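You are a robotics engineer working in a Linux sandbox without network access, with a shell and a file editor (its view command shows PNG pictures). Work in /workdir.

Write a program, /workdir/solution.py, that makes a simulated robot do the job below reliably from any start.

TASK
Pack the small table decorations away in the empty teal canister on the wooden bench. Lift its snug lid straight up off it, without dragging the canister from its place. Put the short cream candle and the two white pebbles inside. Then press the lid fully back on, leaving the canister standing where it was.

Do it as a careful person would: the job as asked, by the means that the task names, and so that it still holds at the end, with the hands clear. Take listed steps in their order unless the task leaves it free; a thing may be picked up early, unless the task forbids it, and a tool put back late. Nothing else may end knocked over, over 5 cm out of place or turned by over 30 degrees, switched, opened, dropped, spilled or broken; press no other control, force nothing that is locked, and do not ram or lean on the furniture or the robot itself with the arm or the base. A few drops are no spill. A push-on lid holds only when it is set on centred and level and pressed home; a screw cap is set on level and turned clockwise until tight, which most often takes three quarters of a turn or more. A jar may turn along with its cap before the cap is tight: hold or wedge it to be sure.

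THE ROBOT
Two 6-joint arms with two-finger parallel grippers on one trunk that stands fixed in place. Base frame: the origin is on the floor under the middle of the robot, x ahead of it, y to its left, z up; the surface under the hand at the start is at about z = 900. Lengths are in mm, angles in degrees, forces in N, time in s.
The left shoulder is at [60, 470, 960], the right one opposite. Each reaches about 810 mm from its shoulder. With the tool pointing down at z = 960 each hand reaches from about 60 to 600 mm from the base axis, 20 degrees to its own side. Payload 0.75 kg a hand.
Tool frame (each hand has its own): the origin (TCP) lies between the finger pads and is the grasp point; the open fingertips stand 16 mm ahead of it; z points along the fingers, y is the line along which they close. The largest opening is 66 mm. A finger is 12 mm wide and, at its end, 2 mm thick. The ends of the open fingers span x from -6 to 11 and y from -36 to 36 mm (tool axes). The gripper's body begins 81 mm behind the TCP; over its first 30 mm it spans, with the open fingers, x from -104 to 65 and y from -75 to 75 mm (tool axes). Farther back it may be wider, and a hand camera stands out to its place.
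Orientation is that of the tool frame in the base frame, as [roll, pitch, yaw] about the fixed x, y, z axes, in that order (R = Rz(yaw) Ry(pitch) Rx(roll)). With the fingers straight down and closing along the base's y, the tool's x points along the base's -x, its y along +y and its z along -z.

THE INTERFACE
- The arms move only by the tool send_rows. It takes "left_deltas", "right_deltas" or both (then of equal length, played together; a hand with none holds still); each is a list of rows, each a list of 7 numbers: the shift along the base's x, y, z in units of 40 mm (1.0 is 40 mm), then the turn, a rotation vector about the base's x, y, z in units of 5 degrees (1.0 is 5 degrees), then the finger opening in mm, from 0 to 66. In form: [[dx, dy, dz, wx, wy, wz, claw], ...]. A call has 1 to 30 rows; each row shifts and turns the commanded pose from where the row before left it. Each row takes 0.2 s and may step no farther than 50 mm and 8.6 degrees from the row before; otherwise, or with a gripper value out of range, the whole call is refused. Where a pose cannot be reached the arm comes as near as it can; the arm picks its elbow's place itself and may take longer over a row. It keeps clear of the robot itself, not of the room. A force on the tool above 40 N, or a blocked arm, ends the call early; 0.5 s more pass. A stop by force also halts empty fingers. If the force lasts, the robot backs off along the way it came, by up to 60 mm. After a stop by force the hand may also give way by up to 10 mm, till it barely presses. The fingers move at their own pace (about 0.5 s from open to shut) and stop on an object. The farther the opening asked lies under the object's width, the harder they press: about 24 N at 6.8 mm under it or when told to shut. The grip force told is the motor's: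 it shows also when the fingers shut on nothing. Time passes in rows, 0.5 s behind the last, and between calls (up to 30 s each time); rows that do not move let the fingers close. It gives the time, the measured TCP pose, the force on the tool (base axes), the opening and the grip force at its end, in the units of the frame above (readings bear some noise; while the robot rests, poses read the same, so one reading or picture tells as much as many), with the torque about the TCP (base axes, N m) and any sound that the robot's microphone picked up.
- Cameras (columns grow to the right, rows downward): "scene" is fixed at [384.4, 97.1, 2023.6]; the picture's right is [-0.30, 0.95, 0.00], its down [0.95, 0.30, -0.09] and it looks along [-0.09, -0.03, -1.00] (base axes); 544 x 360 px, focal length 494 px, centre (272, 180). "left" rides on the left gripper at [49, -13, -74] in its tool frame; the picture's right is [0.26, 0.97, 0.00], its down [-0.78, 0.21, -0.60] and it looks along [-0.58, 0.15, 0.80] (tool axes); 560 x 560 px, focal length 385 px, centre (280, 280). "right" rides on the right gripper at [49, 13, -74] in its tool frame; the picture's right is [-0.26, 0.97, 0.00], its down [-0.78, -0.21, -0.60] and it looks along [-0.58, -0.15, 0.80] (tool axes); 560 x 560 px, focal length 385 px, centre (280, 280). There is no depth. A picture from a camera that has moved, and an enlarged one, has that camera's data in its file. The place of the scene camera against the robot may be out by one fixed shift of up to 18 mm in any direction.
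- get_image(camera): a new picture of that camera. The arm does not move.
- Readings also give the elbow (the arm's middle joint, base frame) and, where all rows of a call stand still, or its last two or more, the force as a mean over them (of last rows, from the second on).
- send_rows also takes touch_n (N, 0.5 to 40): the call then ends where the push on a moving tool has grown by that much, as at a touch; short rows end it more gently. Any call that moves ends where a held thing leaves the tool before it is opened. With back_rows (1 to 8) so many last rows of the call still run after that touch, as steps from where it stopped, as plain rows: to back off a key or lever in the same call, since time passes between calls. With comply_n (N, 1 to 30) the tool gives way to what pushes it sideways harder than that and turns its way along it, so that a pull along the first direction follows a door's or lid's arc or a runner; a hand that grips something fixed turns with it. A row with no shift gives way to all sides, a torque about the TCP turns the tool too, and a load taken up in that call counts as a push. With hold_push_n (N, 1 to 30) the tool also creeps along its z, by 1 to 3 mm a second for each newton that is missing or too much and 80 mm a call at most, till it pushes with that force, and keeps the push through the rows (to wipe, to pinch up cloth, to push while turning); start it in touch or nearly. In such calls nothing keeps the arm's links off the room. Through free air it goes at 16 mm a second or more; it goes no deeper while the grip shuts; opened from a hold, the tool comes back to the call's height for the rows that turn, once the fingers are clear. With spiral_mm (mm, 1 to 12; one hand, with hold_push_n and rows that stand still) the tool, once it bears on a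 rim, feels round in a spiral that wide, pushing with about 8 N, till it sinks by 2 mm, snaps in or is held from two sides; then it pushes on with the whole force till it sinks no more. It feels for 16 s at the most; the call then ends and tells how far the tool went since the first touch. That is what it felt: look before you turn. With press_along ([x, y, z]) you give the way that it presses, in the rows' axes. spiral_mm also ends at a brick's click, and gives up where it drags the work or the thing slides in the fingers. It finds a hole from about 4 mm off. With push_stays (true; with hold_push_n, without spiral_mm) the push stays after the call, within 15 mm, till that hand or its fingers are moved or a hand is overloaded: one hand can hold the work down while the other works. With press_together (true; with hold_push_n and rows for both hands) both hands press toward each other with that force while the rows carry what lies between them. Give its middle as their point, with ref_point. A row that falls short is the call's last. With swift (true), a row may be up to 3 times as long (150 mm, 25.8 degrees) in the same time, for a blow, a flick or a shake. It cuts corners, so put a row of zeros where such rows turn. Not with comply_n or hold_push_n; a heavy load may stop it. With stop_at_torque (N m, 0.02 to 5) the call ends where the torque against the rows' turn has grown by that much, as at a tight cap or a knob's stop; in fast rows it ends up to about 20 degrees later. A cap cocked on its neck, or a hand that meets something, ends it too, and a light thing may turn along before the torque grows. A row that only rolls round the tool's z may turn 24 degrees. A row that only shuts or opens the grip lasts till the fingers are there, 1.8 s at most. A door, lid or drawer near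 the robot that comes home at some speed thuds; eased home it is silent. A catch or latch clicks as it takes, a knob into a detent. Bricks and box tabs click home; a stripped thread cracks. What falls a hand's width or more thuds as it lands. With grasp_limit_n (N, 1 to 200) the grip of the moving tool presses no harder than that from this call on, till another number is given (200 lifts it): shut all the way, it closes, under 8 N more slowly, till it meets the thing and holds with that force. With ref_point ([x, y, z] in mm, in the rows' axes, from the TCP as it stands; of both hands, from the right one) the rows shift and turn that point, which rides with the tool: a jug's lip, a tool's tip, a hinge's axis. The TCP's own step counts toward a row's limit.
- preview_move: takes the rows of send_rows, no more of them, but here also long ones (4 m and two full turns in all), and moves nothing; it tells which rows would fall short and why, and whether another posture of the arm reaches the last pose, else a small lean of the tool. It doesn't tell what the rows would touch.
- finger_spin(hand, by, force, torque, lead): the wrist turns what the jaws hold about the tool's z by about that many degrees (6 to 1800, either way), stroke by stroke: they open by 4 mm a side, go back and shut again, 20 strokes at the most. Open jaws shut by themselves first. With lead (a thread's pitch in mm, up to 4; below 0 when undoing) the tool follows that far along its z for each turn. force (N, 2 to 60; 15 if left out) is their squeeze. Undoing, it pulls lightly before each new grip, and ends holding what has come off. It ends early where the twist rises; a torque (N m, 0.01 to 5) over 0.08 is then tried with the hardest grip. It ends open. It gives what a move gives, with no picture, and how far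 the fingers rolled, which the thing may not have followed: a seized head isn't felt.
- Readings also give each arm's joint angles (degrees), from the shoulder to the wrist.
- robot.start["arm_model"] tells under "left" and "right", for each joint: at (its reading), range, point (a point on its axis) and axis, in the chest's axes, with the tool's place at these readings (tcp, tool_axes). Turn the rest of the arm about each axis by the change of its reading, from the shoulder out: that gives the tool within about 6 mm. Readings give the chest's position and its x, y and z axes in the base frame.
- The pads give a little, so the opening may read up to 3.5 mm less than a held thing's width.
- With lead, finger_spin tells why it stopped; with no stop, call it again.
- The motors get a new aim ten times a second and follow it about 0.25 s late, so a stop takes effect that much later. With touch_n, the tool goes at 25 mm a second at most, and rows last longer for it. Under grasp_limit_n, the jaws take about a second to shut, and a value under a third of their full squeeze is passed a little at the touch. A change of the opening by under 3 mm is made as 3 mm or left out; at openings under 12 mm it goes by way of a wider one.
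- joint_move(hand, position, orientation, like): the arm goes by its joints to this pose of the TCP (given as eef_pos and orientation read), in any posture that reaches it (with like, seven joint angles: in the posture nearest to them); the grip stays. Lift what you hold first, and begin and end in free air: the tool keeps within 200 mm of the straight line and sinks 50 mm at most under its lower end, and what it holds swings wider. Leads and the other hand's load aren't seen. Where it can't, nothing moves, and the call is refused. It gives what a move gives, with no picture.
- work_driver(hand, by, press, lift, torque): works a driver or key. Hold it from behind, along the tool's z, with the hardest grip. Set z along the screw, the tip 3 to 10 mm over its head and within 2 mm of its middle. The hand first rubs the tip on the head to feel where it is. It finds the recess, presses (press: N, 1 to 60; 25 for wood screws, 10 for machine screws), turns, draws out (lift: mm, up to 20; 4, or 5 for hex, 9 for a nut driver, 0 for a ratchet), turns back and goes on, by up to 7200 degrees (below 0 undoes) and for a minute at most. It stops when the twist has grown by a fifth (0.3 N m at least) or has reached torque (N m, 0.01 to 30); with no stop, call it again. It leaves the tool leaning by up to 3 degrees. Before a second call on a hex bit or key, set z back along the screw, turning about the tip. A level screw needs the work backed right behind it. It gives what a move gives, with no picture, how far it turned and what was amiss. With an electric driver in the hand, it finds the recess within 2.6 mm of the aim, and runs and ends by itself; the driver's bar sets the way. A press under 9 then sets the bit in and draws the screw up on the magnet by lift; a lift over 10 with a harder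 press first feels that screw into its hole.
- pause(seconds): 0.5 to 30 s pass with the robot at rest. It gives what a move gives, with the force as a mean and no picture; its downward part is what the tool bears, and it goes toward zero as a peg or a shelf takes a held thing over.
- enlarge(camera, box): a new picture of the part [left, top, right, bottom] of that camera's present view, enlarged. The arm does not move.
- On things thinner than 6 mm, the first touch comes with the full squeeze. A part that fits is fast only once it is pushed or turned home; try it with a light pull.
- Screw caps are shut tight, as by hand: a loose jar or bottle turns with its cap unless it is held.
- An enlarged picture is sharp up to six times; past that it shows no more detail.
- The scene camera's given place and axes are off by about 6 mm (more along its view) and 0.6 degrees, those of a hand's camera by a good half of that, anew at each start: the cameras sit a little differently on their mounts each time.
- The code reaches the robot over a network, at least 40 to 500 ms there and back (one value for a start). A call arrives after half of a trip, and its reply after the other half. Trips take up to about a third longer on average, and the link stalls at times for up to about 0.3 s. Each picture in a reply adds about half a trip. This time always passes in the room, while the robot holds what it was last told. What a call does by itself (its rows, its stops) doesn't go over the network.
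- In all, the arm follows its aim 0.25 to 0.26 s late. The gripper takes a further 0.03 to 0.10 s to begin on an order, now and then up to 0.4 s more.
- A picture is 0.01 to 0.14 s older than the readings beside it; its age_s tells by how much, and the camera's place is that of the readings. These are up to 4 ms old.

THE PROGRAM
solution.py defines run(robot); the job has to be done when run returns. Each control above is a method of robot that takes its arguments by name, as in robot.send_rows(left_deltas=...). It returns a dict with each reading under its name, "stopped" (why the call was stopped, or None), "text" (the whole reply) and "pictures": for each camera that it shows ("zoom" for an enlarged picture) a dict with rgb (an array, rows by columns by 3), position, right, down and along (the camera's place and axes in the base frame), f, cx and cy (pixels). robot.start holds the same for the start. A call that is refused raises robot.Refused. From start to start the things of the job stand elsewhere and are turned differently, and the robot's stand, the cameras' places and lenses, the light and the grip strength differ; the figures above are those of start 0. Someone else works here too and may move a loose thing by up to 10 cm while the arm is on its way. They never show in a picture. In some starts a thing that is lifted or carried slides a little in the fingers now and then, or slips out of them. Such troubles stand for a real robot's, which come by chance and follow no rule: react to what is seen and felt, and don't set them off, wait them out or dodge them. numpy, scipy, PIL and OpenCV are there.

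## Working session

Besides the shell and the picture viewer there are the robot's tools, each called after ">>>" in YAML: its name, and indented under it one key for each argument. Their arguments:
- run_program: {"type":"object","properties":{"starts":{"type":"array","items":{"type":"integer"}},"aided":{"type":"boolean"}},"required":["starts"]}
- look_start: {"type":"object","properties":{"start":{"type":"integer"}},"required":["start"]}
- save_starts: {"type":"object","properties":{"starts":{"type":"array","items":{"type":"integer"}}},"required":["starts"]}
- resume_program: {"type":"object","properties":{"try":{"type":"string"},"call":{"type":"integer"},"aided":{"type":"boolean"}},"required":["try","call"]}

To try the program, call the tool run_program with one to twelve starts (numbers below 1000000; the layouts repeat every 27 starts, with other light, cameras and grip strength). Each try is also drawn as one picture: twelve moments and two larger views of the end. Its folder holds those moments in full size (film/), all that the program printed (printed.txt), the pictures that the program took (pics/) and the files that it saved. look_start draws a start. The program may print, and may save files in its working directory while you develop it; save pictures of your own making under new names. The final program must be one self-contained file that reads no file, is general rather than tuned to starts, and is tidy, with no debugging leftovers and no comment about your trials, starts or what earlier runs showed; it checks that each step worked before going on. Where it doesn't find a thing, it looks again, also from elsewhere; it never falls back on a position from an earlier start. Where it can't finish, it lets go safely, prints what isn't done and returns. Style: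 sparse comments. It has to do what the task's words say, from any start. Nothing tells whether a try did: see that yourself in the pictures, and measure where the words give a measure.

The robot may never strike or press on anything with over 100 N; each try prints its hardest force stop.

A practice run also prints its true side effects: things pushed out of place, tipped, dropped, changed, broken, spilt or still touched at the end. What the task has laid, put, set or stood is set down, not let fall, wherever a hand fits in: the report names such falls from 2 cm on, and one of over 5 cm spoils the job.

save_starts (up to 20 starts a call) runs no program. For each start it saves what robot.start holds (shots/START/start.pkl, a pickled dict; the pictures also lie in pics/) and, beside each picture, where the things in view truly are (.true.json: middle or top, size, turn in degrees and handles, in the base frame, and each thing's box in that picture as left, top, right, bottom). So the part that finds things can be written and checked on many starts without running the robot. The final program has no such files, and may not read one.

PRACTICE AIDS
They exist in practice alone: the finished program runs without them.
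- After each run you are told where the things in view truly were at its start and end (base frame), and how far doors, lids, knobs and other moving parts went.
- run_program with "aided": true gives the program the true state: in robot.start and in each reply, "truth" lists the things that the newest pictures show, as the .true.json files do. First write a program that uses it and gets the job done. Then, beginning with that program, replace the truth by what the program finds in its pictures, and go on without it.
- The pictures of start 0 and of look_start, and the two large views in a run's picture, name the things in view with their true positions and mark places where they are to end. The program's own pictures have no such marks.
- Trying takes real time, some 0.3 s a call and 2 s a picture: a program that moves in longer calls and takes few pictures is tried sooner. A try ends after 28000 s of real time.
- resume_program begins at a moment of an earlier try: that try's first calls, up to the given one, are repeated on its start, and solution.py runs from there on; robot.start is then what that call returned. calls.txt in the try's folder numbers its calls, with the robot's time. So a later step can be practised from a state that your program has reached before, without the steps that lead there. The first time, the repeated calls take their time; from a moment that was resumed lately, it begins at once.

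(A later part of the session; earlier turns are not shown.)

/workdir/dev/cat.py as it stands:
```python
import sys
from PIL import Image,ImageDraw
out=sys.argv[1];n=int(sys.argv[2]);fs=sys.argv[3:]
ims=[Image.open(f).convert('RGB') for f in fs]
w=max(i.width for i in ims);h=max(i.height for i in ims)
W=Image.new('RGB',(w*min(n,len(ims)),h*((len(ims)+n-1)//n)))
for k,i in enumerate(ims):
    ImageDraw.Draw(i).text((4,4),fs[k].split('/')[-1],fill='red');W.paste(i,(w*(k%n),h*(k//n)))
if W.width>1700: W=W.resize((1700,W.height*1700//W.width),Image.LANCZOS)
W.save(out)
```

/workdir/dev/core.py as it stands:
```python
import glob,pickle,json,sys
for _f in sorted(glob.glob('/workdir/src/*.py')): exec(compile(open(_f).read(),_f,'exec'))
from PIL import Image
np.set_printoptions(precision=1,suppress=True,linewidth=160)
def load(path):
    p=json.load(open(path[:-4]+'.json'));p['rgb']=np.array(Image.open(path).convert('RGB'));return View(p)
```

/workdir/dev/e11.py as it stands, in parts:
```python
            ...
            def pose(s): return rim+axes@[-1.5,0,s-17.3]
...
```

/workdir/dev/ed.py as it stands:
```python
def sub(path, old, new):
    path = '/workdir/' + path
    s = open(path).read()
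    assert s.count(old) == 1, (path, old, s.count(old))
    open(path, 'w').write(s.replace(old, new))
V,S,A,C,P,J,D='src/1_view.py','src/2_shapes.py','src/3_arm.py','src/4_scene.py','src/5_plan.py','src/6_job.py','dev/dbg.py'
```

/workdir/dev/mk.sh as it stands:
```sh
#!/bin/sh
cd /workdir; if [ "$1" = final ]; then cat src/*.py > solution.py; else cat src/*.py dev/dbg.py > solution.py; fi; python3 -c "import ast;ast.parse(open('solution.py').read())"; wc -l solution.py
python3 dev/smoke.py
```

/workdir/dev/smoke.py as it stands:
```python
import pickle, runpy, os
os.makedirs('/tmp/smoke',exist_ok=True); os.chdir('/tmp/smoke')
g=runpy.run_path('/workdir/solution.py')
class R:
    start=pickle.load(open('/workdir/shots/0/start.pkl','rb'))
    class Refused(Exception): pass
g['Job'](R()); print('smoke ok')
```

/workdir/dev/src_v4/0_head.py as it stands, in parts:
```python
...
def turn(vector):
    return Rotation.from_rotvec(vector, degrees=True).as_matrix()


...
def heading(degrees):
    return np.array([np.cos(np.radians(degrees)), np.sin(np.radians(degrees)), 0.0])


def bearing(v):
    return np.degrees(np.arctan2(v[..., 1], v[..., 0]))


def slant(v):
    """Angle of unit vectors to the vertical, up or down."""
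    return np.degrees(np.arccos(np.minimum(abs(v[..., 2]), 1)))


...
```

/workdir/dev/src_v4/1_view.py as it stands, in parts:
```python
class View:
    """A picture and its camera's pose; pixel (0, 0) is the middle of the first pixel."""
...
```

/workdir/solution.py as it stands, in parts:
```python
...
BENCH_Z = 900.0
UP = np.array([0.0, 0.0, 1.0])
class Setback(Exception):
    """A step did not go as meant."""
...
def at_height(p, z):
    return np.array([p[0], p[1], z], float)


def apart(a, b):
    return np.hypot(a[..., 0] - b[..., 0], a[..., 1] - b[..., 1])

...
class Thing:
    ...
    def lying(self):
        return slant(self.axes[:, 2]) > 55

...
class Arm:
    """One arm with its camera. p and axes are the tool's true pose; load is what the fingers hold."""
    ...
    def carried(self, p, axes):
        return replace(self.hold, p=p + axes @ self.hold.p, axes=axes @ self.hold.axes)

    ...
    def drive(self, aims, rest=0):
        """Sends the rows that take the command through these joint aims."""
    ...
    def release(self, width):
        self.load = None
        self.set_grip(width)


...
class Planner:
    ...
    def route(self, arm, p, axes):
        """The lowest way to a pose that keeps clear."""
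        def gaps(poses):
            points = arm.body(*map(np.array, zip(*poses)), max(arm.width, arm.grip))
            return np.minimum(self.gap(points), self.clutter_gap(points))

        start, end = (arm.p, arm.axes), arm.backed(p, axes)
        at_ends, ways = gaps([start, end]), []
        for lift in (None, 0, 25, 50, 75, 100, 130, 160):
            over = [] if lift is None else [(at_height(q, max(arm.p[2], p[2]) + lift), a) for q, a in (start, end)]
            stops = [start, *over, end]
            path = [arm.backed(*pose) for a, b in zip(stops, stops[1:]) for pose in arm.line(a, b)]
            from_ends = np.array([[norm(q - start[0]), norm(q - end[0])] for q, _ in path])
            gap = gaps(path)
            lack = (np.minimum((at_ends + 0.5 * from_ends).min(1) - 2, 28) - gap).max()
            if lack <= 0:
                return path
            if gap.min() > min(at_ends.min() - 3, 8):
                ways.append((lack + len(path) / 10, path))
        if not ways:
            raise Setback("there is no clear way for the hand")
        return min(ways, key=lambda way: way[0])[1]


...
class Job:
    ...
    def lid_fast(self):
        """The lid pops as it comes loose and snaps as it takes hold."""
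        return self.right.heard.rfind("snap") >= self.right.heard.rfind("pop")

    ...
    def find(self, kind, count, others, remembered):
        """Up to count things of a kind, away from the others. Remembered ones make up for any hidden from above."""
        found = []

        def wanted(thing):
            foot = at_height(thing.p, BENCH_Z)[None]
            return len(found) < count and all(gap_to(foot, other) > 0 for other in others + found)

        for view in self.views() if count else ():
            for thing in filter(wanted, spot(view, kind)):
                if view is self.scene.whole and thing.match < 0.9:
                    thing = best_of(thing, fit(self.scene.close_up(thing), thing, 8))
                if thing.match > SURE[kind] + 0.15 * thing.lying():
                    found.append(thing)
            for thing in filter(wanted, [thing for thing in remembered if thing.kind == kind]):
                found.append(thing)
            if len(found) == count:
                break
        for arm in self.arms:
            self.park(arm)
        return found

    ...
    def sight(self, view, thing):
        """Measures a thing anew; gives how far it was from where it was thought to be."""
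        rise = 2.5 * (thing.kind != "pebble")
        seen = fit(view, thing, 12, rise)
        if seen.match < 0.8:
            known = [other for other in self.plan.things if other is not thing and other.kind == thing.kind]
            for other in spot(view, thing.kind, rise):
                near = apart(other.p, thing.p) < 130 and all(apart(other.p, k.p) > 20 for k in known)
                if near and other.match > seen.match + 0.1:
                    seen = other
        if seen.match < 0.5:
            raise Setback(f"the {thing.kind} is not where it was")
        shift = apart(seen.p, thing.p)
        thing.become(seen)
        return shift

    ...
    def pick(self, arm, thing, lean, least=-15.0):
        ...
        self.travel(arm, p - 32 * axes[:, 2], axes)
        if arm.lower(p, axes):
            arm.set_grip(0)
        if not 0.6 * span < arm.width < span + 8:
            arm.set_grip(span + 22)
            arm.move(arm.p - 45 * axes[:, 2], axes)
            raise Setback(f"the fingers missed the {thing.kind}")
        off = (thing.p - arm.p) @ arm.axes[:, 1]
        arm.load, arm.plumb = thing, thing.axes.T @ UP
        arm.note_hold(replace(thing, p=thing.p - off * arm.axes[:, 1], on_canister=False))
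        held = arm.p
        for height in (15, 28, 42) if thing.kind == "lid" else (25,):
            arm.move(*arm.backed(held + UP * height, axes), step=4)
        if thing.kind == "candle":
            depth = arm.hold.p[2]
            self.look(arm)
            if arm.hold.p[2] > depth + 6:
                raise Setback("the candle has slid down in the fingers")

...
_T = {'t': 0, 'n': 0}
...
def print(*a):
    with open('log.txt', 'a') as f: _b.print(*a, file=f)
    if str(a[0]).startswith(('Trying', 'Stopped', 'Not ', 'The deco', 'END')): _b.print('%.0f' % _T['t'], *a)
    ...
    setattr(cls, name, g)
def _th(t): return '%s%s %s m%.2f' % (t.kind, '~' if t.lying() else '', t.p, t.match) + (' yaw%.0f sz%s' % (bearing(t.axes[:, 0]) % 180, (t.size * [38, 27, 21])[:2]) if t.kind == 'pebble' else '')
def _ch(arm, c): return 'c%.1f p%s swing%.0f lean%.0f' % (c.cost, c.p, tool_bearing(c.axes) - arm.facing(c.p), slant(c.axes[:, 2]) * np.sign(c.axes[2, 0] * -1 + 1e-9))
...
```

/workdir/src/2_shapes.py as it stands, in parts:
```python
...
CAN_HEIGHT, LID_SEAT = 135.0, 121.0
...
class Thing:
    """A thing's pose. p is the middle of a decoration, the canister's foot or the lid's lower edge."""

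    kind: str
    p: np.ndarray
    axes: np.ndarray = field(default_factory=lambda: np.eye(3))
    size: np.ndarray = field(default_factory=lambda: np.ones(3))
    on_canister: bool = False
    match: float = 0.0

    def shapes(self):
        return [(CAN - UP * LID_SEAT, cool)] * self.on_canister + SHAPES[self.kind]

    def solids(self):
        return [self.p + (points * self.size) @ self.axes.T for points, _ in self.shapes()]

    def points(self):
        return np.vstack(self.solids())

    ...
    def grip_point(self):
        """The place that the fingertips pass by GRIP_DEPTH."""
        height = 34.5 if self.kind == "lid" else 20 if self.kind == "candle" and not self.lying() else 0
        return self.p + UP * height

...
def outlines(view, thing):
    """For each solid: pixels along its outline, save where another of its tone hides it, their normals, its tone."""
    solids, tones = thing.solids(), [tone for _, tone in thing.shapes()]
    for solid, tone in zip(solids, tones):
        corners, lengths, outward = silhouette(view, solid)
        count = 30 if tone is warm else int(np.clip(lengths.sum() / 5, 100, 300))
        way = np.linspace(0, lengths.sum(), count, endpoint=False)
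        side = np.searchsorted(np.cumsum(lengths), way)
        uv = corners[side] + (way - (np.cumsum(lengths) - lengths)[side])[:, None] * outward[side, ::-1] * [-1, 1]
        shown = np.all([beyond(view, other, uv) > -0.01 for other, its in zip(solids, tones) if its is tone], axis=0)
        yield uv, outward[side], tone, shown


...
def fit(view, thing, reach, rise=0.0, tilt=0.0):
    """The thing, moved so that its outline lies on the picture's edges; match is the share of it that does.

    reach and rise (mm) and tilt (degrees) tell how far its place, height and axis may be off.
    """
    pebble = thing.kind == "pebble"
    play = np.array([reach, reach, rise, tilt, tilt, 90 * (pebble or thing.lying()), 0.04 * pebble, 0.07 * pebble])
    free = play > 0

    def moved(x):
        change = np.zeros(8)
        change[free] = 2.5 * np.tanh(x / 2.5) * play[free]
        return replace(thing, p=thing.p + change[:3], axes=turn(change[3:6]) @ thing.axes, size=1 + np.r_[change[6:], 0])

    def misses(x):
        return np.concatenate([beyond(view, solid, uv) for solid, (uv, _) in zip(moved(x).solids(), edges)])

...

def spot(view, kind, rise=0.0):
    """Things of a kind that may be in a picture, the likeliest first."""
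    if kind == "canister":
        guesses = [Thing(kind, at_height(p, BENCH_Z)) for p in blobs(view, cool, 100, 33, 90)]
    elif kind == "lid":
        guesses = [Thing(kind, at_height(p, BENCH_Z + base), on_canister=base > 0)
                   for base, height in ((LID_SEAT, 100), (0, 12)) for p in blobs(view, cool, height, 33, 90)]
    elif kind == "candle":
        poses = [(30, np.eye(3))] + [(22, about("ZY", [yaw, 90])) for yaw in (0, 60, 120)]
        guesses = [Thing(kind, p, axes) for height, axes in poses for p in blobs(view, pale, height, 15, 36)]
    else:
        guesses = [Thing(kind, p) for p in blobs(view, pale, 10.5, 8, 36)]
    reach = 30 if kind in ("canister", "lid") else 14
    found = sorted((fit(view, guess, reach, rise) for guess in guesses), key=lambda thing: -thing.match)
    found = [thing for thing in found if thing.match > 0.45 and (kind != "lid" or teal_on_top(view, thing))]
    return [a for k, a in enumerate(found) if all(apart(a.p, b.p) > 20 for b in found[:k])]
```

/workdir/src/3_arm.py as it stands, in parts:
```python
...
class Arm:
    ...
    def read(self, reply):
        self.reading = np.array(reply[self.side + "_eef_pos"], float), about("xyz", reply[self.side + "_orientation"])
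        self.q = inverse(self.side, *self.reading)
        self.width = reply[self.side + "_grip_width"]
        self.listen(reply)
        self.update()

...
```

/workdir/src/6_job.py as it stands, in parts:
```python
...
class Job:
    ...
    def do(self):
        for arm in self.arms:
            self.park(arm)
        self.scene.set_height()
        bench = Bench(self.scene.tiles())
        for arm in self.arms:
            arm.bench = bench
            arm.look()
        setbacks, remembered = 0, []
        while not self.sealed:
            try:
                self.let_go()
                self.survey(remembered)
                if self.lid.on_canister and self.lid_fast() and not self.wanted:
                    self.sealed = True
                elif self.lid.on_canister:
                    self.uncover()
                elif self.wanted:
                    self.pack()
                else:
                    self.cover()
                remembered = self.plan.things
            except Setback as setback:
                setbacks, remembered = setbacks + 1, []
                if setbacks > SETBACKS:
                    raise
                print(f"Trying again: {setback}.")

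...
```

```bash
cd /workdir; cat > dev/e20.py <<'EOF'

# experiment: the lid is dropped on its way up
SETBACKS = 7
_DROPS = []
_f2 = Arm.follow
def _follow2(self, path):
    job = _T['job']
    if self.load and self.load.kind == 'lid' and _DROPS and not job.lid_fast():
        c = [self.carried(*q).p for q in path]
        ks = [k for k, q in enumerate(c) if q[2] > 1021 + _DROPS[0] and apart(q, job.canister.p) < 12]
        if ks:
            _DROPS.pop(0)
            _f2(self, path[:ks[0] + 1])
            print('Trying: drop at', self.load.p - job.canister.p - UP * 121)
            self.grip = self.width + 10; self.drive([], 3)
            self.grip = 0; self.drive([], 3)
            self.release(20)
            raise Setback('dropped on purpose')
    _f2(self, path)
Arm.follow = _follow2
_do = Job.do
def _do2(self):
    _T['job'] = self; self.wanted = []
    self.right.heard = ''
    lf = self.lid_fast
    self.lid_fast = lambda: lf() and ('pop' in self.right.heard or self.right.load is not None or False)
    r = np.random.default_rng()
    _DROPS.extend(r.permutation([20, 30, 40, 60]))
    _do(self)
Job.do = _do2
EOF
dev/mk.sh; cat dev/e20.py >> solution.py
```

```text
1343 solution.py
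smoke ok
```

>>> run_program:
  starts: [7,13,17,19]

```text
start 7: the program ran to its end; ended at 372 s after 153 calls; force stops 0; side effects: none; picture: runs/033_start7/film.png
truly, at the start (base frame, mm): canister middle [396.0, -60.0, 967.0], turned -116.0 degrees; candle middle [473.0, 378.0, 934.0], turned -32.0 degrees; pebble middle [512.0, 313.0, 910.0], turned -133.0 degrees; pebble middle [453.0, 155.0, 911.0], turned 66.0 degrees; ramekin middle [640.0, -450.0, 923.0], turned -90.0 degrees; sponge middle [640.0, -580.0, 916.0]; lid middle [396.0, -60.0, 1043.0], turned -116.0 degrees
truly, at the end (base frame, mm): canister middle [396.0, -60.0, 967.0], turned -116.0 degrees; candle middle [473.0, 378.0, 934.0], turned -32.0 degrees; pebble middle [512.0, 313.0, 910.0], turned -133.0 degrees; pebble middle [453.0, 155.0, 911.0], turned 66.0 degrees; ramekin middle [640.0, -450.0, 923.0], turned -90.0 degrees; sponge middle [640.0, -580.0, 916.0]; lid middle [404.0, -51.0, 1052.0], turned -115.0 degrees
truly, parts that move: fifth drink can ring pull turns from 0 (shut) to 100 (open) degrees: -0 at the start, -0 to -0 on the way, -0 at the end
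30 Trying: drop at [ 0.3  0.5 42.2]
35 Trying again: the lid slipped out of the fingers.
83 Trying again: the lid is not where it was.
130 Trying again: the lid is not where it was.
178 Trying again: the lid is not where it was.
226 Trying again: the lid is not where it was.
273 Trying again: the lid is not where it was.
319 Trying again: the lid is not where it was.
366 Stopped: the lid is not where it was.
372 Not done: the lid is not pressed back on.
372 END t 371.9 cpu 74

start 13: the program ran to its end; ended at 357 s after 174 calls; force stops 0; side effects: none; picture: runs/033_start13/film.png
truly, at the start (base frame, mm): canister middle [430.0, -81.0, 967.0], turned -147.0 degrees; candle middle [499.0, 173.0, 934.0], turned -98.0 degrees; pebble middle [534.0, 88.0, 910.0], turned -162.0 degrees; pebble middle [430.0, 122.0, 911.0], turned -34.0 degrees; ramekin middle [640.0, -500.0, 923.0], turned -90.0 degrees; lid middle [430.0, -81.0, 1043.0], turned -147.0 degrees; dip dish middle [630.0, 620.0, 915.0], turned -90.0 degrees; sponge middle [640.0, -630.0, 916.0]
truly, at the end (base frame, mm): canister middle [428.0, -79.0, 967.0], turned -147.0 degrees; candle middle [499.0, 173.0, 934.0], turned -98.0 degrees; pebble middle [534.0, 88.0, 910.0], turned -162.0 degrees; pebble middle [430.0, 122.0, 911.0], turned -34.0 degrees; ramekin middle [640.0, -500.0, 923.0], turned -90.0 degrees; lid middle [347.0, 113.0, 923.0], turned 111.0 degrees; dip dish middle [630.0, 620.0, 915.0], turned -90.0 degrees; sponge middle [640.0, -630.0, 916.0]
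truly, parts that move: fifth drink can ring pull turns from 0 (shut) to 100 (open) degrees: -0 at the start, -0 to -0 on the way, -0 at the end
31 Trying: drop at [ 0.7  1.2 33. ]
36 Trying again: the lid slipped out of the fingers.
68 Trying: drop at [ 3.5  3.1 74.3]
73 Trying again: the lid slipped out of the fingers.
127 Trying again: the lid is not to be seen.
174 Trying again: the lid is not to be seen.
220 Trying again: the lid is not to be seen.
266 Trying again: the lid is not to be seen.
313 Trying again: the lid is not to be seen.
357 Stopped: the lid is not to be seen.
357 Not done: the lid is not pressed back on.
357 END t 357.3 cpu 76

start 17: the program ran to its end; ended at 40 s after 32 calls; force stops 0; side effects: none; picture: runs/033_start17/film.png
truly, at the start (base frame, mm): canister middle [320.0, -31.0, 967.0], turned 50.0 degrees; candle middle [362.0, 286.0, 934.0], turned -149.0 degrees; pebble middle [492.0, -22.0, 910.0], turned 63.0 degrees; pebble middle [327.0, 215.0, 911.0], turned -71.0 degrees; ramekin middle [590.0, -500.0, 923.0], turned -90.0 degrees; dip dish middle [580.0, 620.0, 915.0], turned -90.0 degrees; sponge middle [590.0, -630.0, 916.0]; dinner plate middle [650.0, 420.0, 912.0], turned -90.0 degrees
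truly, at the end (base frame, mm): canister middle [321.0, -31.0, 967.0], turned 50.0 degrees; candle middle [362.0, 286.0, 934.0], turned -149.0 degrees; pebble middle [492.0, -22.0, 910.0], turned 63.0 degrees; pebble middle [327.0, 215.0, 911.0], turned -71.0 degrees; ramekin middle [590.0, -500.0, 923.0], turned -90.0 degrees; dip dish middle [580.0, 620.0, 915.0], turned -90.0 degrees; dinner plate middle [650.0, 420.0, 912.0], turned -90.0 degrees
truly, parts that move: fifth drink can ring pull turns from 0 (shut) to 100 (open) degrees: -0 at the start, -0 to -0 on the way, -0 at the end
26 Trying: drop at [ 0.4  1.5 19.4]
32 Trying again: the lid slipped out of the fingers.
39 The decorations are packed and the lid is on.
39 END t 39.4 cpu 8

start 19: the program ran to its end; ended at 391 s after 172 calls; force stops 0; side effects: none; picture: runs/033_start19/film.png
truly, at the start (base frame, mm): canister middle [391.0, -173.0, 967.0], turned 72.0 degrees; candle middle [419.0, -8.0, 934.0], turned 56.0 degrees; pebble middle [403.0, 57.0, 910.0], turned 6.0 degrees; pebble middle [342.0, -53.0, 911.0], turned 37.0 degrees; lid middle [391.0, -173.0, 1043.0], turned 72.0 degrees; fifth drink can ring pull middle [646.0, 602.0, 1014.0], turned to -0.0 degrees (shut 0.0, open 100.0); dip dish middle [630.0, 470.0, 915.0], turned -90.0 degrees; drink can middle [640.0, 600.0, 958.0], turned -70.0 degrees
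truly, at the end (base frame, mm): canister middle [391.0, -173.0, 967.0], turned 72.0 degrees; candle middle [419.0, -8.0, 934.0], turned 56.0 degrees; pebble middle [403.0, 57.0, 910.0], turned 6.0 degrees; pebble middle [342.0, -53.0, 911.0], turned 37.0 degrees; lid middle [382.0, -164.0, 1051.0], turned 69.0 degrees; fifth drink can ring pull middle [646.0, 602.0, 1014.0], turned to -0.0 degrees (shut 0.0, open 100.0); dip dish middle [630.0, 470.0, 915.0], turned -90.0 degrees; drink can middle [640.0, 600.0, 958.0], turned -70.0 degrees
truly, parts that move: fifth drink can ring pull turns from 0 (shut) to 100 (open) degrees: -0 at the start, -0 to -0 on the way, -0 at the end; sixth drink can ring pull turns from 0 (shut) to 100 (open) degrees: -0 at the start, -0 to -0 on the way, -0 at the end
36 Trying: drop at [-0.9 -0.2 42.9]
41 Trying again: the lid slipped out of the fingers.
96 Trying again: the lid is not to be seen.
147 Trying again: the lid is not to be seen.
196 Trying again: the lid is not to be seen.
245 Trying again: the lid is not to be seen.
294 Trying again: the lid is not to be seen.
343 Trying again: the lid is not to be seen.
391 Stopped: the lid is not to be seen.
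391 Not done: the lid is not pressed back on.
391 END t 390.9 cpu 81
```

```bash
cd /workdir; ls runs/033_start7/*.jpg runs/033_start19/*.jpg runs/033_start13/*.jpg; grep -E "survey|sight|>>" runs/033_start7/log.txt | head -12 | cut -c1-170;  grep -E "survey|sight|>>" runs/033_start13/log.txt | head -12 | cut -c1-170; ls runs/033_start19/pics | grep png | tr '\n' ' ' | cut -c1-900
```

```text
runs/033_start13/fit001_lid.jpg
runs/033_start13/fit002_lid.jpg
runs/033_start13/fit003_lid.jpg
runs/033_start13/fit004_lid.jpg
runs/033_start19/fit001_lid.jpg
runs/033_start19/fit002_lid.jpg
runs/033_start7/fit001_lid.jpg
runs/033_start7/fit002_lid.jpg
runs/033_start7/fit003_lid.jpg
runs/033_start7/fit004_lid.jpg
runs/033_start7/fit005_lid.jpg
runs/033_start7/fit006_lid.jpg
runs/033_start7/fit007_lid.jpg
runs/033_start7/fit008_lid.jpg
runs/033_start7/fit009_lid.jpg
   0.0 survey lid [ 401.4  -55.5 1021. ] m1.00 | canister [401.4 -55.5 900. ] m0.00
  11.3   sight#1 right lid [ 401.4  -55.1 1021.6] m0.98 d [0.  0.5 0.6] reg[-0.   5.8 -0.1]
  13.7   sight#2 right lid [ 401.3  -55.1 1022.1] m0.97 d [-0.1 -0.1  0.5] reg[-0.   0.3 -0.4]
  26.9    >> ['heard: pop']  p [ 400.2  -56.1 1078.6] w 19.4
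  78.2 survey lid [ 402.1  -55.5 1021. ] m0.82 | canister [402.1 -55.5 900. ] m0.00
  83.1   sight#3 right lid [ 402.1  -55.5 1021. ] m0.82 d [0. 0. 0.] reg[ 0.  -0.  -0.1]
 125.0 survey lid [ 402.1  -55.7 1021. ] m0.83 | canister [402.1 -55.7 900. ] m0.00
 129.9   sight#4 right lid [ 402.1  -55.7 1021. ] m0.83 d [0. 0. 0.] reg[ 0.  -0.  -0.1]
 173.5 survey lid [ 401.9  -55.7 1021. ] m0.80 | canister [401.9 -55.7 900. ] m0.00
 178.4   sight#5 right lid [ 401.9  -55.7 1021. ] m0.80 d [0. 0. 0.] reg[ 0.1  0.  -0. ]
 220.8 survey lid [ 401.9  -55.6 1021. ] m0.79 | canister [401.9 -55.6 900. ] m0.00
 225.9   sight#6 right lid [ 401.9  -55.6 1021. ] m0.79 d [0. 0. 0.] reg[0. 0. 0.]
   0.0 survey lid [ 441.5  -85.8 1021. ] m0.99 | canister [441.5 -85.8 900. ] m0.00
  13.5   sight#1 right lid [ 441.6  -85.6 1021.8] m0.97 d [0.1 0.2 0.8] reg[-4.8  0.4  1.8]
  16.3   sight#2 right lid [ 441.4  -85.5 1022.2] m0.98 d [-0.2  0.1  0.4] reg[ 0.8  0.7 -0.2]
  28.2    >> ['heard: pop']  p [ 439.6  -84.6 1080.2] w 20.0
  43.1 survey lid [ 441.6  -84.7 1021. ] m0.99 | canister [441.6 -84.7 900. ] m0.00
  49.1   sight#3 right lid [ 441.2  -84.4 1022.6] m0.97 d [-0.4  0.3  1.6] reg[0.2 0.1 0.1]
  51.6   sight#4 right lid [ 441.3  -83.9 1022.8] m0.98 d [0.2 0.5 0.2] reg[ 0.   0.5 -0.9]
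  60.6    >> ['heard: snap']  p [ 440.6  -83.7 1067.7] w 44.1
  63.7    >> ['heard: pop']  p [ 441.8  -84.5 1083.8] w 19.7
   !! survey the lid is not to be seen
   !! survey the lid is not to be seen
   !! survey the lid is not to be seen
000_left.png 000_right.png 000_scene.png 002_scene.png 003_zoom.png 004_zoom.png 005_zoom.png 006_zoom.png 007_zoom.png 008_left.png 009_right.png 011_scene.png 014_right.png 016_right.png 039_scene.png 040_scene.png 043_left.png 045_left.png 048_left.png 051_left.png 055_right.png 057_right.png 060_right.png 063_right.png 065_scene.png 066_scene.png 069_left.png 071_left.png 074_left.png 076_left.png 080_right.png 083_right.png 085_right.png 088_right.png 090_scene.png 091_scene.png 093_left.png 096_left.png 098_left.png 101_left.png 104_right.png 107_right.png 109_right.png 112_right.png 114_scene.png 115_scene.png 117_left.png 120_left.png 122_left.png 124_left.png 128_right.png 130_right.png 133_right.png 135_right.png 137_scene.png 138_zoom.png 139_scene.png 141_left.png 143_left.png 146_left.png 148_left.png 152_right.png 154_right.png 156_right.png 158_right.png 161_scene.png 162_
```

```bash
cd /workdir; python3 dev/cat.py dev/v.png 4 runs/033_start7/fit003_lid.jpg runs/033_start19/pics/138_zoom.png runs/033_start19/pics/055_right.png runs/033_start19/pics/057_right.png runs/033_start19/pics/039_scene.png $(ls runs/033_start7/pics/*scene.png | sed -n 5p) $(ls runs/033_start13/pics/*scene.png | sed -n 6p) $(ls runs/033_start13/pics/*left.png | sed -n 3p)
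```

```text
(no output)
```

View /workdir/dev/v.png

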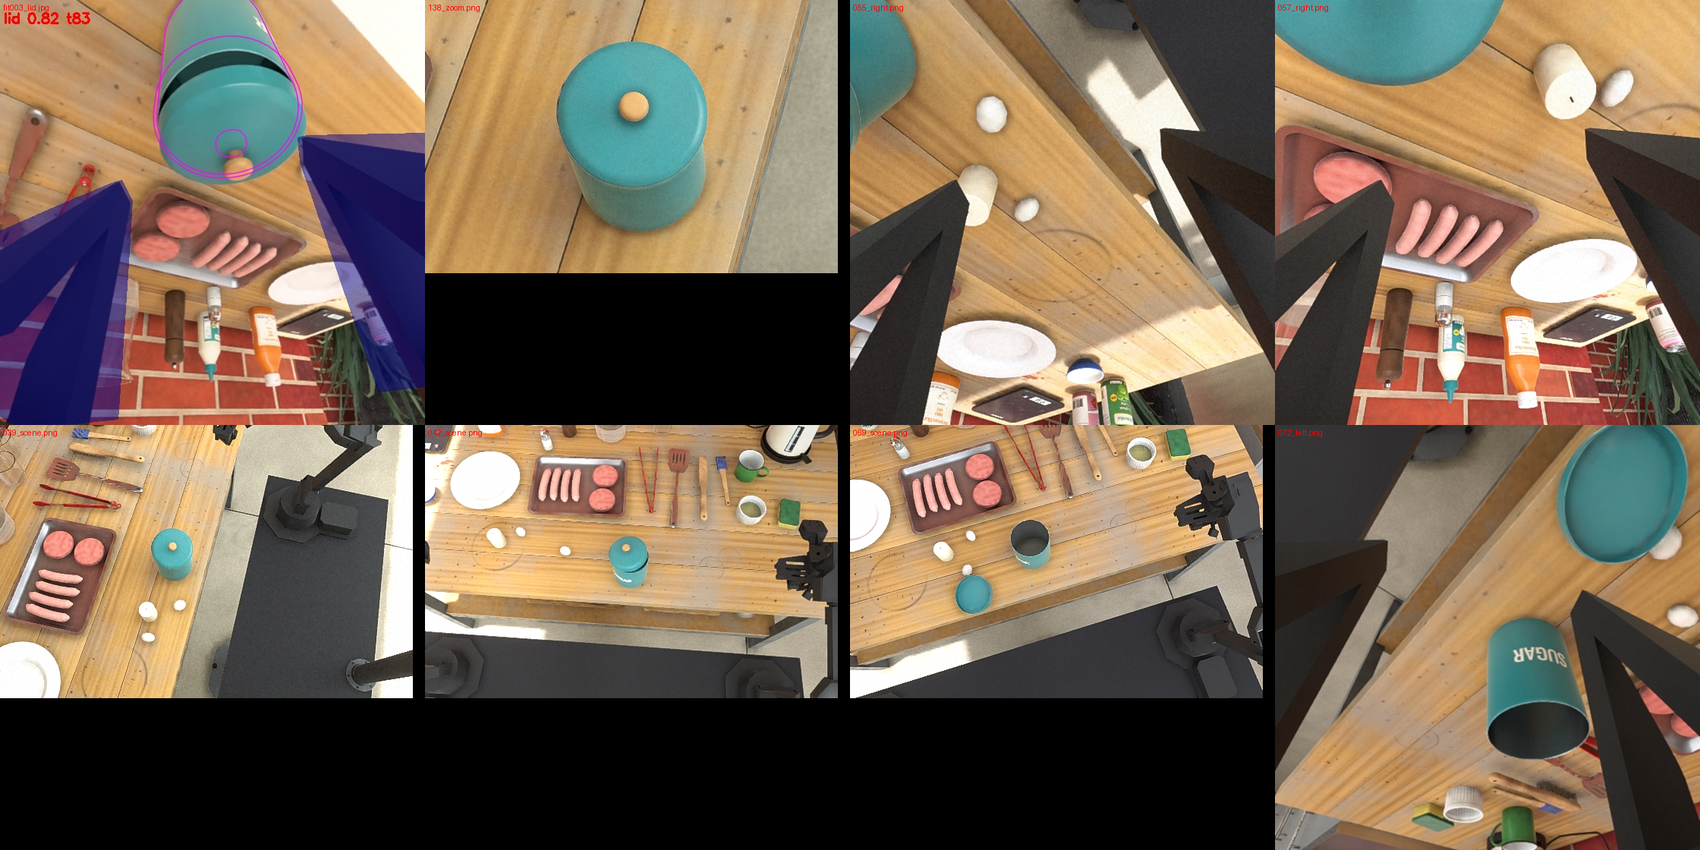

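```bash
cd /workdir; cp -r src dev/src_v5; python3 - <<'EOF'
import sys,re; sys.path.insert(0,'/workdir/dev')
from ed import *
sub(S,'''    """A thing's pose. p is the middle of a decoration, the canister's foot or the lid's lower edge."""
''','''    """A thing's pose. p is the middle of a decoration, the canister's foot or the lid's lower edge.

    A lid is either seated, and then one body with the canister, or loose; rim is the canister if it lies askew on it.
    """
''')
sub(S,'''    on_canister: bool = False
''','''    on_canister: bool = False
    rim: "Thing" = None
''')
sub(S,'return self.p + UP * height','return self.p + self.axes[:, 2] * height')
sub(S,'''    for solid, tone in zip(solids, tones):
        corners,''','''    others = list(zip(solids, tones)) + ([(thing.rim.points(), cool)] if thing.rim else [])
    for solid, tone in zip(solids, tones):
        corners,''')
sub(S,'for other, its in zip(solids, tones) if its is tone]','for other, its in others if its is tone]')
sub(S,'''    pebble = thing.kind == "pebble"
''','''    pebble = thing.kind == "pebble"
    if thing.rim:
        reach, rise, tilt = min(reach, 12), 4, 8
''')
sub(S,'def spot(view, kind, rise=0.0):','def spot(view, kind, rise=0.0, rim=None):')
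sub(S,'''    elif kind == "candle":
        poses''','''        guesses += [Thing(kind, rim.p + UP * (LID_SEAT + 10) + off * heading(a), turn(15 * heading(a + 90)), rim=rim)
                    for off in (8, 28) for a in range(0, 360, 45) if rim]
    elif kind == "candle":
        poses''')
s=open('/workdir/'+S).read().replace('on_canister','seated'); open('/workdir/'+S,'w').write(s)
s=open('/workdir/'+J).read().replace('on_canister','seated'); open('/workdir/'+J,'w').write(s)
EOF
cat > dev/a26.py <<'EOF'
import sys; sys.path.insert(0,'/workdir/dev')
from core import *
import re,os,time
def show(t,c): return '%s m%.2f off%s tilt%.0f@%.0f'%('SEAT' if t.seated else 'RIM' if t.rim else 'bench',t.match,t.p-c.p-UP*121,slant(t.axes[:,2]),bearing(t.axes[:,2]))
for d in sys.argv[1:]:
    log=open(d+'/log.txt').read()
    sh=np.array([float(v) for v in re.search(r'set_height \[(.*?)\]',log).group(1).split()])
    c=Thing('canister',np.array([float(v) for v in re.search(r'canister \[(.*?)\]',log).group(1).split()]))
    fs=sorted(glob.glob(d+'/pics/*_scene.png')); print(d)
    for f in fs[2:6]+sorted(glob.glob(d+'/pics/1*_zoom.png'))[:1]:
        v=load(f); v=v.moved(v.position+sh); t0=time.time()
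        print('  ',os.path.basename(f),' | '.join(show(t,c) for t in spot(v,'lid',rim=c)),'%.1fs'%(time.time()-t0))
    for f in sorted(glob.glob(d+'/fit*.pkl'))[:4]:
        F,cx,cy,png,pos,axes,clear,kind,p,a,size=pickle.load(open(f,'rb'))
        v=View(dict(rgb=cv2.imdecode(png,1),f=F,cx=cx,cy=cy),pos,axes); v.clear=np.unpackbits(clear)[:560*560].reshape(560,560)
        print('  ',os.path.basename(f),' | '.join(show(t,c) for t in spot(v,'lid',2.5,rim=c)))
EOF
python3 dev/a26.py runs/033_start7 runs/033_start19 runs/033_start13 runs/030_start37
```

```text
runs/033_start7
   010_scene.png SEAT m1.00 off[ 0. -0.  0.] tilt0@0 1.8s
   041_scene.png RIM m1.00 off[7.6 5.5 3.6] tilt13@49 2.0s
   042_scene.png RIM m1.00 off[7.7 5.5 3.5] tilt13@49 1.8s
   065_scene.png RIM m1.00 off[7.6 5.5 3.6] tilt13@49 1.7s
   fit001.pkl SEAT m0.98 off[0.  0.4 0.6] tilt0@0
   fit002.pkl SEAT m0.97 off[-0.1  0.4  1.1] tilt0@0
   fit003.pkl RIM m0.96 off[ 5.4  6.5 10.1] tilt13@52
   fit004.pkl RIM m0.96 off[ 5.4  6.3 10. ] tilt13@52
runs/033_start19
   011_scene.png RIM m0.98 off[-0.6  0.9  1.8] tilt2@-42 1.7s
   039_scene.png RIM m1.00 off[-4.   3.1  3.5] tilt12@132 1.6s
   040_scene.png RIM m1.00 off[-4.   3.1  3.5] tilt12@132 1.7s
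   065_scene.png RIM m1.00 off[-4.   3.1  3.5] tilt12@132 1.7s
   138_zoom.png RIM m1.00 off[-4.1  3.6  5.1] tilt12@132 1.3s
   fit001.pkl SEAT m1.00 off[-0.6  1.   1. ] tilt0@0
   fit002.pkl SEAT m1.00 off[-0.7  0.4  1.5] tilt0@0
runs/033_start13
   012_scene.png RIM m1.00 off[-1.   0.   1.7] tilt1@1 1.6s
   040_scene.png RIM m1.00 off[-0.8  1.2  1.8] tilt1@-3 1.6s
   068_scene.png  2.0s
   069_scene.png  1.9s
   fit001.pkl SEAT m0.97 off[0.1 0.2 0.7] tilt0@0
   fit002.pkl RIM m0.98 off[-0.1  0.3  1.5] tilt1@29
   fit003.pkl SEAT m0.97 off[-0.4  1.4  1.6] tilt0@0
   fit004.pkl SEAT m0.98 off[-0.2  1.9  1.8] tilt0@0
runs/030_start37
   010_scene.png RIM m1.00 off[0.7 0.5 1.9] tilt1@-106 1.6s
   012_scene.png RIM m1.00 off[0.7 0.5 2. ] tilt1@-108 1.6s
   065_scene.png bench m0.84 off[  20.1 -190.3 -121. ] tilt0@0 1.8s
   105_scene.png bench m0.86 off[  20.1 -190.3 -121. ] tilt0@0 1.6s
   106_zoom.png bench m0.94 off[  20.1 -190.  -121. ] tilt0@0 0.6s
   fit001.pkl SEAT m1.00 off[0.1 1.  1.8] tilt0@0
   fit002.pkl SEAT m1.00 off[0.1 0.8 2.1] tilt0@0
   fit003.pkl 
   fit004.pkl 
```

```bash
cd /workdir; python3 - <<'EOF'
import sys,re; sys.path.insert(0,'/workdir/dev')
from ed import *
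sub(J,'elif self.lid.seated:\n','elif self.lid.seated or self.lid.rim:\n')
sub(J,'filter(wanted, spot(view, kind))','filter(wanted, spot(view, kind, rim=None if self.lid_fast() else self.canister))')
sub(J,'''        if things[0].seated:
            things.append(Thing("canister", at_height(things[0].p, BENCH_Z)))
        else:
''','''        if things[0].seated or things[0].rim:
            things.append(things[0].rim or Thing("canister", at_height(things[0].p, BENCH_Z)))
        else:
''')
sub(J,'spot(view, thing.kind, rise):','spot(view, thing.kind, rise, thing.rim):')
sub(J,'arm.load, arm.plumb = thing, thing.axes.T @ UP','arm.load, arm.plumb = thing, UP if thing.kind == "lid" else thing.axes.T @ UP')
sub(J,'seated=False))','seated=False, rim=None))')
sub(J,'(15, 28, 42) if','(15, 26, 36) if')
sub(P,'''        at_ends, ways = gaps([start, end]), []
''','''        at_ends, ways = gaps([start, end]), []
        enough = 12 if arm.load and arm.load.kind == "lid" else 28
''')
sub(P,'.min(1) - 2, 28) - gap)','.min(1) - 2, enough) - gap)')
sub(D,"'~' if t.lying() else ''","'~' if t.lying() else '/%.0f' % slant(t.axes[:, 2]) if t.rim else ''")
s=open('/workdir/dev/e20.py').read()
s=s.replace("ks = [k for k, q in enumerate(c) if q[2] > 1021 + _DROPS[0] and apart(q, job.canister.p) < 12]","ks = [k for k, q in enumerate(c) if q[2] > 1021 + _DROPS[0][0] and apart(q, job.canister.p) >= _DROPS[0][1]]")
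s=s.replace("r.permutation([20, 30, 40, 60])","[tuple(v) for v in r.permutation([(26, 0), (33, 0), (25, 10), (25, 25)])]")
open('/workdir/dev/e20.py','w').write(s)
EOF
dev/mk.sh; cat dev/e20.py >> solution.py
```

```text
1353 solution.py
smoke ok
```

>>> run_program:
  starts: [7,13,17,19,10]

```text
start 7: the program ran to its end; ended at 404 s after 176 calls; force stops 0; side effects: none; picture: runs/034_start7/film.png
truly, at the start (base frame, mm): canister middle [396.0, -60.0, 967.0], turned -116.0 degrees; candle middle [473.0, 378.0, 934.0], turned -32.0 degrees; pebble middle [512.0, 313.0, 910.0], turned -133.0 degrees; pebble middle [453.0, 155.0, 911.0], turned 66.0 degrees; ramekin middle [640.0, -450.0, 923.0], turned -90.0 degrees; sponge middle [640.0, -580.0, 916.0]; lid middle [396.0, -60.0, 1043.0], turned -116.0 degrees
truly, at the end (base frame, mm): canister middle [395.0, -59.0, 967.0], turned -116.0 degrees; candle middle [473.0, 378.0, 934.0], turned -32.0 degrees; pebble middle [512.0, 313.0, 910.0], turned -133.0 degrees; pebble middle [453.0, 155.0, 911.0], turned 66.0 degrees; lid middle [442.0, -228.0, 923.0], turned 139.0 degrees; ramekin middle [640.0, -450.0, 923.0], turned -90.0 degrees; sponge middle [640.0, -580.0, 916.0]
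truly, parts that move: fifth drink can ring pull turns from 0 (shut) to 100 (open) degrees: -0 at the start, -0 to -0 on the way, -0 at the end
33 Trying: drop at [ -1.6 -33.2  38.3]
38 Trying again: the lid slipped out of the fingers.
98 Trying again: the lid is not to be seen.
150 Trying again: the lid is not to be seen.
200 Trying again: the lid is not to be seen.
252 Trying again: the lid is not to be seen.
304 Trying again: the lid is not to be seen.
353 Trying again: the lid is not to be seen.
404 Stopped: the lid is not to be seen.
404 Not done: the lid is not pressed back on.
404 END t 404.2 cpu 133

start 13: the program ran to its end; ended at 403 s after 174 calls; force stops 0; side effects: none; picture: runs/034_start13/film.png
truly, at the start (base frame, mm): canister middle [430.0, -81.0, 967.0], turned -147.0 degrees; candle middle [499.0, 173.0, 934.0], turned -98.0 degrees; pebble middle [534.0, 88.0, 910.0], turned -162.0 degrees; pebble middle [430.0, 122.0, 911.0], turned -34.0 degrees; ramekin middle [640.0, -500.0, 923.0], turned -90.0 degrees; lid middle [430.0, -81.0, 1043.0], turned -147.0 degrees; dip dish middle [630.0, 620.0, 915.0], turned -90.0 degrees; sponge middle [640.0, -630.0, 916.0]
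truly, at the end (base frame, mm): canister middle [431.0, -81.0, 967.0], turned -147.0 degrees; candle middle [499.0, 173.0, 934.0], turned -98.0 degrees; pebble middle [534.0, 88.0, 910.0], turned -162.0 degrees; pebble middle [430.0, 122.0, 911.0], turned -34.0 degrees; lid middle [393.0, -242.0, 923.0], turned -96.0 degrees; ramekin middle [640.0, -500.0, 923.0], turned -90.0 degrees; dip dish middle [630.0, 620.0, 915.0], turned -90.0 degrees; sponge middle [640.0, -630.0, 916.0]
truly, parts that move: fifth drink can ring pull turns from 0 (shut) to 100 (open) degrees: -0 at the start, -0 to -0 on the way, -0 at the end
30 Trying: drop at [-0.7  0.9 24.9]
35 Trying again: the lid slipped out of the fingers.
70 Trying: drop at [  2.  -16.6  42.6]
75 Trying again: the lid slipped out of the fingers.
137 Trying again: the lid is not to be seen.
191 Trying again: the lid is not to be seen.
246 Trying again: the lid is not to be seen.
299 Trying again: the lid is not to be seen.
352 Trying again: the lid is not to be seen.
403 Stopped: the lid is not to be seen.
403 Not done: the lid is not pressed back on.
403 END t 403.3 cpu 120

start 17: the program ran to its end; ended at 391 s after 179 calls; force stops 0; side effects: none; picture: runs/034_start17/film.png
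truly, at the start (base frame, mm): canister middle [320.0, -31.0, 967.0], turned 50.0 degrees; candle middle [362.0, 286.0, 934.0], turned -149.0 degrees; pebble middle [492.0, -22.0, 910.0], turned 63.0 degrees; pebble middle [327.0, 215.0, 911.0], turned -71.0 degrees; ramekin middle [590.0, -500.0, 923.0], turned -90.0 degrees; dip dish middle [580.0, 620.0, 915.0], turned -90.0 degrees; sponge middle [590.0, -630.0, 916.0]; dinner plate middle [650.0, 420.0, 912.0], turned -90.0 degrees
truly, at the end (base frame, mm): canister middle [321.0, -30.0, 967.0], turned 50.0 degrees; candle middle [362.0, 286.0, 934.0], turned -149.0 degrees; pebble middle [492.0, -22.0, 910.0], turned 63.0 degrees; pebble middle [327.0, 215.0, 911.0], turned -71.0 degrees; lid middle [316.0, -199.0, 923.0], turned -31.0 degrees; ramekin middle [590.0, -500.0, 923.0], turned -90.0 degrees; dip dish middle [580.0, 620.0, 915.0], turned -90.0 degrees; sponge middle [590.0, -630.0, 916.0]; dinner plate middle [650.0, 420.0, 912.0], turned -90.0 degrees; fifth drink can ring pull middle [595.0, 752.0, 1014.0], turned to -0.0 degrees (shut 0.0, open 100.0)
truly, parts that move: fifth drink can ring pull turns from 0 (shut) to 100 (open) degrees: -0 at the start, -0 to -0 on the way, -0 at the end; sixth drink can ring pull turns from 0 (shut) to 100 (open) degrees: -0 at the start, -0 to -0 on the way, -0 at the end
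28 Trying: drop at [  4.  -13.9  34.4]
33 Trying again: the lid slipped out of the fingers.
68 Trying: drop at [ 11.3 -27.3  44.3]
73 Trying again: the lid slipped out of the fingers.
133 Trying again: the lid is not to be seen.
184 Trying again: the lid is not to be seen.
239 Trying again: the lid is not to be seen.
291 Trying again: the lid is not to be seen.
341 Trying again: the lid is not to be seen.
391 Stopped: the lid is not to be seen.
391 Not done: the lid is not pressed back on.
391 END t 390.9 cpu 122

start 19: the program ran to its end; ended at 454 s after 177 calls; force stops 0; side effects: canister/cap on the floor; picture: runs/034_start19/film.png
truly, at the start (base frame, mm): canister middle [391.0, -173.0, 967.0], turned 72.0 degrees; candle middle [419.0, -8.0, 934.0], turned 56.0 degrees; pebble middle [403.0, 57.0, 910.0], turned 6.0 degrees; pebble middle [342.0, -53.0, 911.0], turned 37.0 degrees; lid middle [391.0, -173.0, 1043.0], turned 72.0 degrees; fifth drink can ring pull middle [646.0, 602.0, 1014.0], turned to -0.0 degrees (shut 0.0, open 100.0); dip dish middle [630.0, 470.0, 915.0], turned -90.0 degrees; drink can middle [640.0, 600.0, 958.0], turned -70.0 degrees
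truly, at the end (base frame, mm): canister middle [390.0, -170.0, 967.0], turned 75.0 degrees; candle middle [419.0, -8.0, 934.0], turned 56.0 degrees; pebble middle [403.0, 57.0, 910.0], turned 6.0 degrees; pebble middle [342.0, -53.0, 911.0], turned 37.0 degrees; fifth drink can ring pull middle [646.0, 602.0, 1014.0], turned to -0.0 degrees (shut 0.0, open 100.0); dip dish middle [630.0, 470.0, 915.0], turned -90.0 degrees; drink can middle [640.0, 600.0, 958.0], turned -70.0 degrees
truly, parts that move: fifth drink can ring pull turns from 0 (shut) to 100 (open) degrees: -0 at the start, -0 to -0 on the way, -0 at the end; sixth drink can ring pull turns from 0 (shut) to 100 (open) degrees: -0 at the start, -0 to -0 on the way, -0 at the end
36 Trying: drop at [ 0.1  0.  33.5]
41 Trying again: the lid slipped out of the fingers.
106 Trying again: the lid is not to be seen.
177 Trying again: the canister is not to be seen.
235 Trying again: the lid is not to be seen.
292 Trying again: the lid is not to be seen.
347 Trying again: the lid is not to be seen.
400 Trying again: the lid is not to be seen.
454 Stopped: the lid is not to be seen.
454 Not done: the lid is not pressed back on.
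454 END t 454.3 cpu 130

start 10: the program ran to its end; ended at 395 s after 172 calls; force stops 0; side effects: none; picture: runs/034_start10/film.png
truly, at the start (base frame, mm): canister middle [338.0, -68.0, 967.0], turned 112.0 degrees; candle middle [479.0, 272.0, 934.0], turned 61.0 degrees; pebble middle [411.0, 244.0, 910.0], turned 20.0 degrees; pebble middle [385.0, 332.0, 911.0], turned 72.0 degrees; lid middle [338.0, -68.0, 1043.0], turned 112.0 degrees; ramekin middle [590.0, -450.0, 923.0], turned -90.0 degrees; sponge middle [590.0, -580.0, 916.0]
truly, at the end (base frame, mm): canister middle [338.0, -68.0, 967.0], turned 112.0 degrees; candle middle [479.0, 272.0, 934.0], turned 61.0 degrees; pebble middle [411.0, 244.0, 910.0], turned 20.0 degrees; pebble middle [385.0, 332.0, 911.0], turned 72.0 degrees; lid middle [375.0, -245.0, 923.0], turned -88.0 degrees; ramekin middle [590.0, -450.0, 923.0], turned -90.0 degrees; sponge middle [590.0, -580.0, 916.0]; dip dish middle [580.0, 670.0, 915.0], turned -90.0 degrees; dinner plate middle [650.0, 470.0, 912.0], turned -90.0 degrees
truly, parts that move: sixth drink can ring pull turns from 0 (shut) to 100 (open) degrees: -0 at the start, -0 to -0 on the way, -0 at the end
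30 Trying: drop at [  3.  -34.8  37.9]
34 Trying again: the lid slipped out of the fingers.
94 Trying again: the lid is not to be seen.
144 Trying again: the lid is not to be seen.
194 Trying again: the lid is not to be seen.
246 Trying again: the lid is not to be seen.
297 Trying again: the lid is not to be seen.
344 Trying again: the lid is not to be seen.
395 Stopped: the lid is not to be seen.
395 Not done: the lid is not pressed back on.
395 END t 395.3 cpu 134
```

```bash
cd /workdir; for s in 13 17; do grep -A9 "Trying again: the lid slipped" runs/034_start$s/log.txt | head -11 | cut -c1-170; done; dev/mk.sh; sed -e 's/r.permutation(\[(26, 0), (33, 0), (25, 10), (25, 25)\])/[(26, 0)]/' -e 's/SETBACKS = 7/SETBACKS = 2/' dev/e20.py >> solution.py
```

```text
Trying again: the lid slipped out of the fingers.
  42.5 survey lid [ 442.3  -86.4 1021. ] m1.00 | canister [442.3 -86.4 900. ] m0.00
  51.1   sight#3 right lid [ 442.3  -85.6 1022.4] m0.97 d [0.  0.7 1.4] reg[-0.  -0.3  0.3]
  53.8   sight#4 right lid [ 442.1  -85.7 1023. ] m0.97 d [-0.2 -0.1  0.5] reg[-0.  -0.3  0.2]
  63.0    >> ['heard: snap']  p [ 441.7  -86.1 1069. ] w 44.1
  63.0    lower to [ 441.9  -85.8 1068.4] off [-0.2 -0.3  0.6] 1095.8 1093.0 1082.9 1083.5 1079.3 1072.5 1069.0
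  64.5    >> ['heard: pop']  p [ 440.7  -87.2 1071.7] w 19.7
  64.5 set_grip 0 -> 19.7 z1071.7
  69.0 pick right lid w19.7 c0.0 p[ 442.2  -87.2 1114.3] swing-10 lean18
  69.0 place c0.0 p[ 440.5 -277.2  948.8] swing-0 lean15
--
Trying again: the lid slipped out of the fingers.
  40.4 survey lid/15 [ 322.3  -40.  1024.6] m1.00 | canister [316.5 -29.  900. ] m0.00
  47.4   sight#3 right lid/15 [ 320.   -36.3 1031.4] m1.00 d [-2.3  3.7  6.8] reg[ 0.2 -0.3 -0. ]
  50.1   sight#4 right lid/15 [ 319.5  -37.1 1032.7] m1.00 d [-0.5 -0.8  1.3] reg[ 0.1 -0.  -0.1]
  60.8    lower to [ 322.5  -44.7 1076.9] off [-0.6 -0.3  2. ] 1103.8 1100.4 1093.7 1090.3 1087.8 1082.9 1079.4 1079.5 1079.4 1078.9
  62.2 set_grip 0 -> 19.1 z1077.8
  66.7 pick right lid w19.1 c0.0 p[ 323.5  -44.7 1112.5] swing11 lean11
  66.7 place c1.2 p[ 353.4 -212.   945. ] swing-1 lean-9
Trying: drop at [ 11.3 -27.3  44.3]
  73.3 set_grip 20 -> 20.0 z1110.6
Trying again: the lid slipped out of the fingers.
1353 solution.py
smoke ok
```

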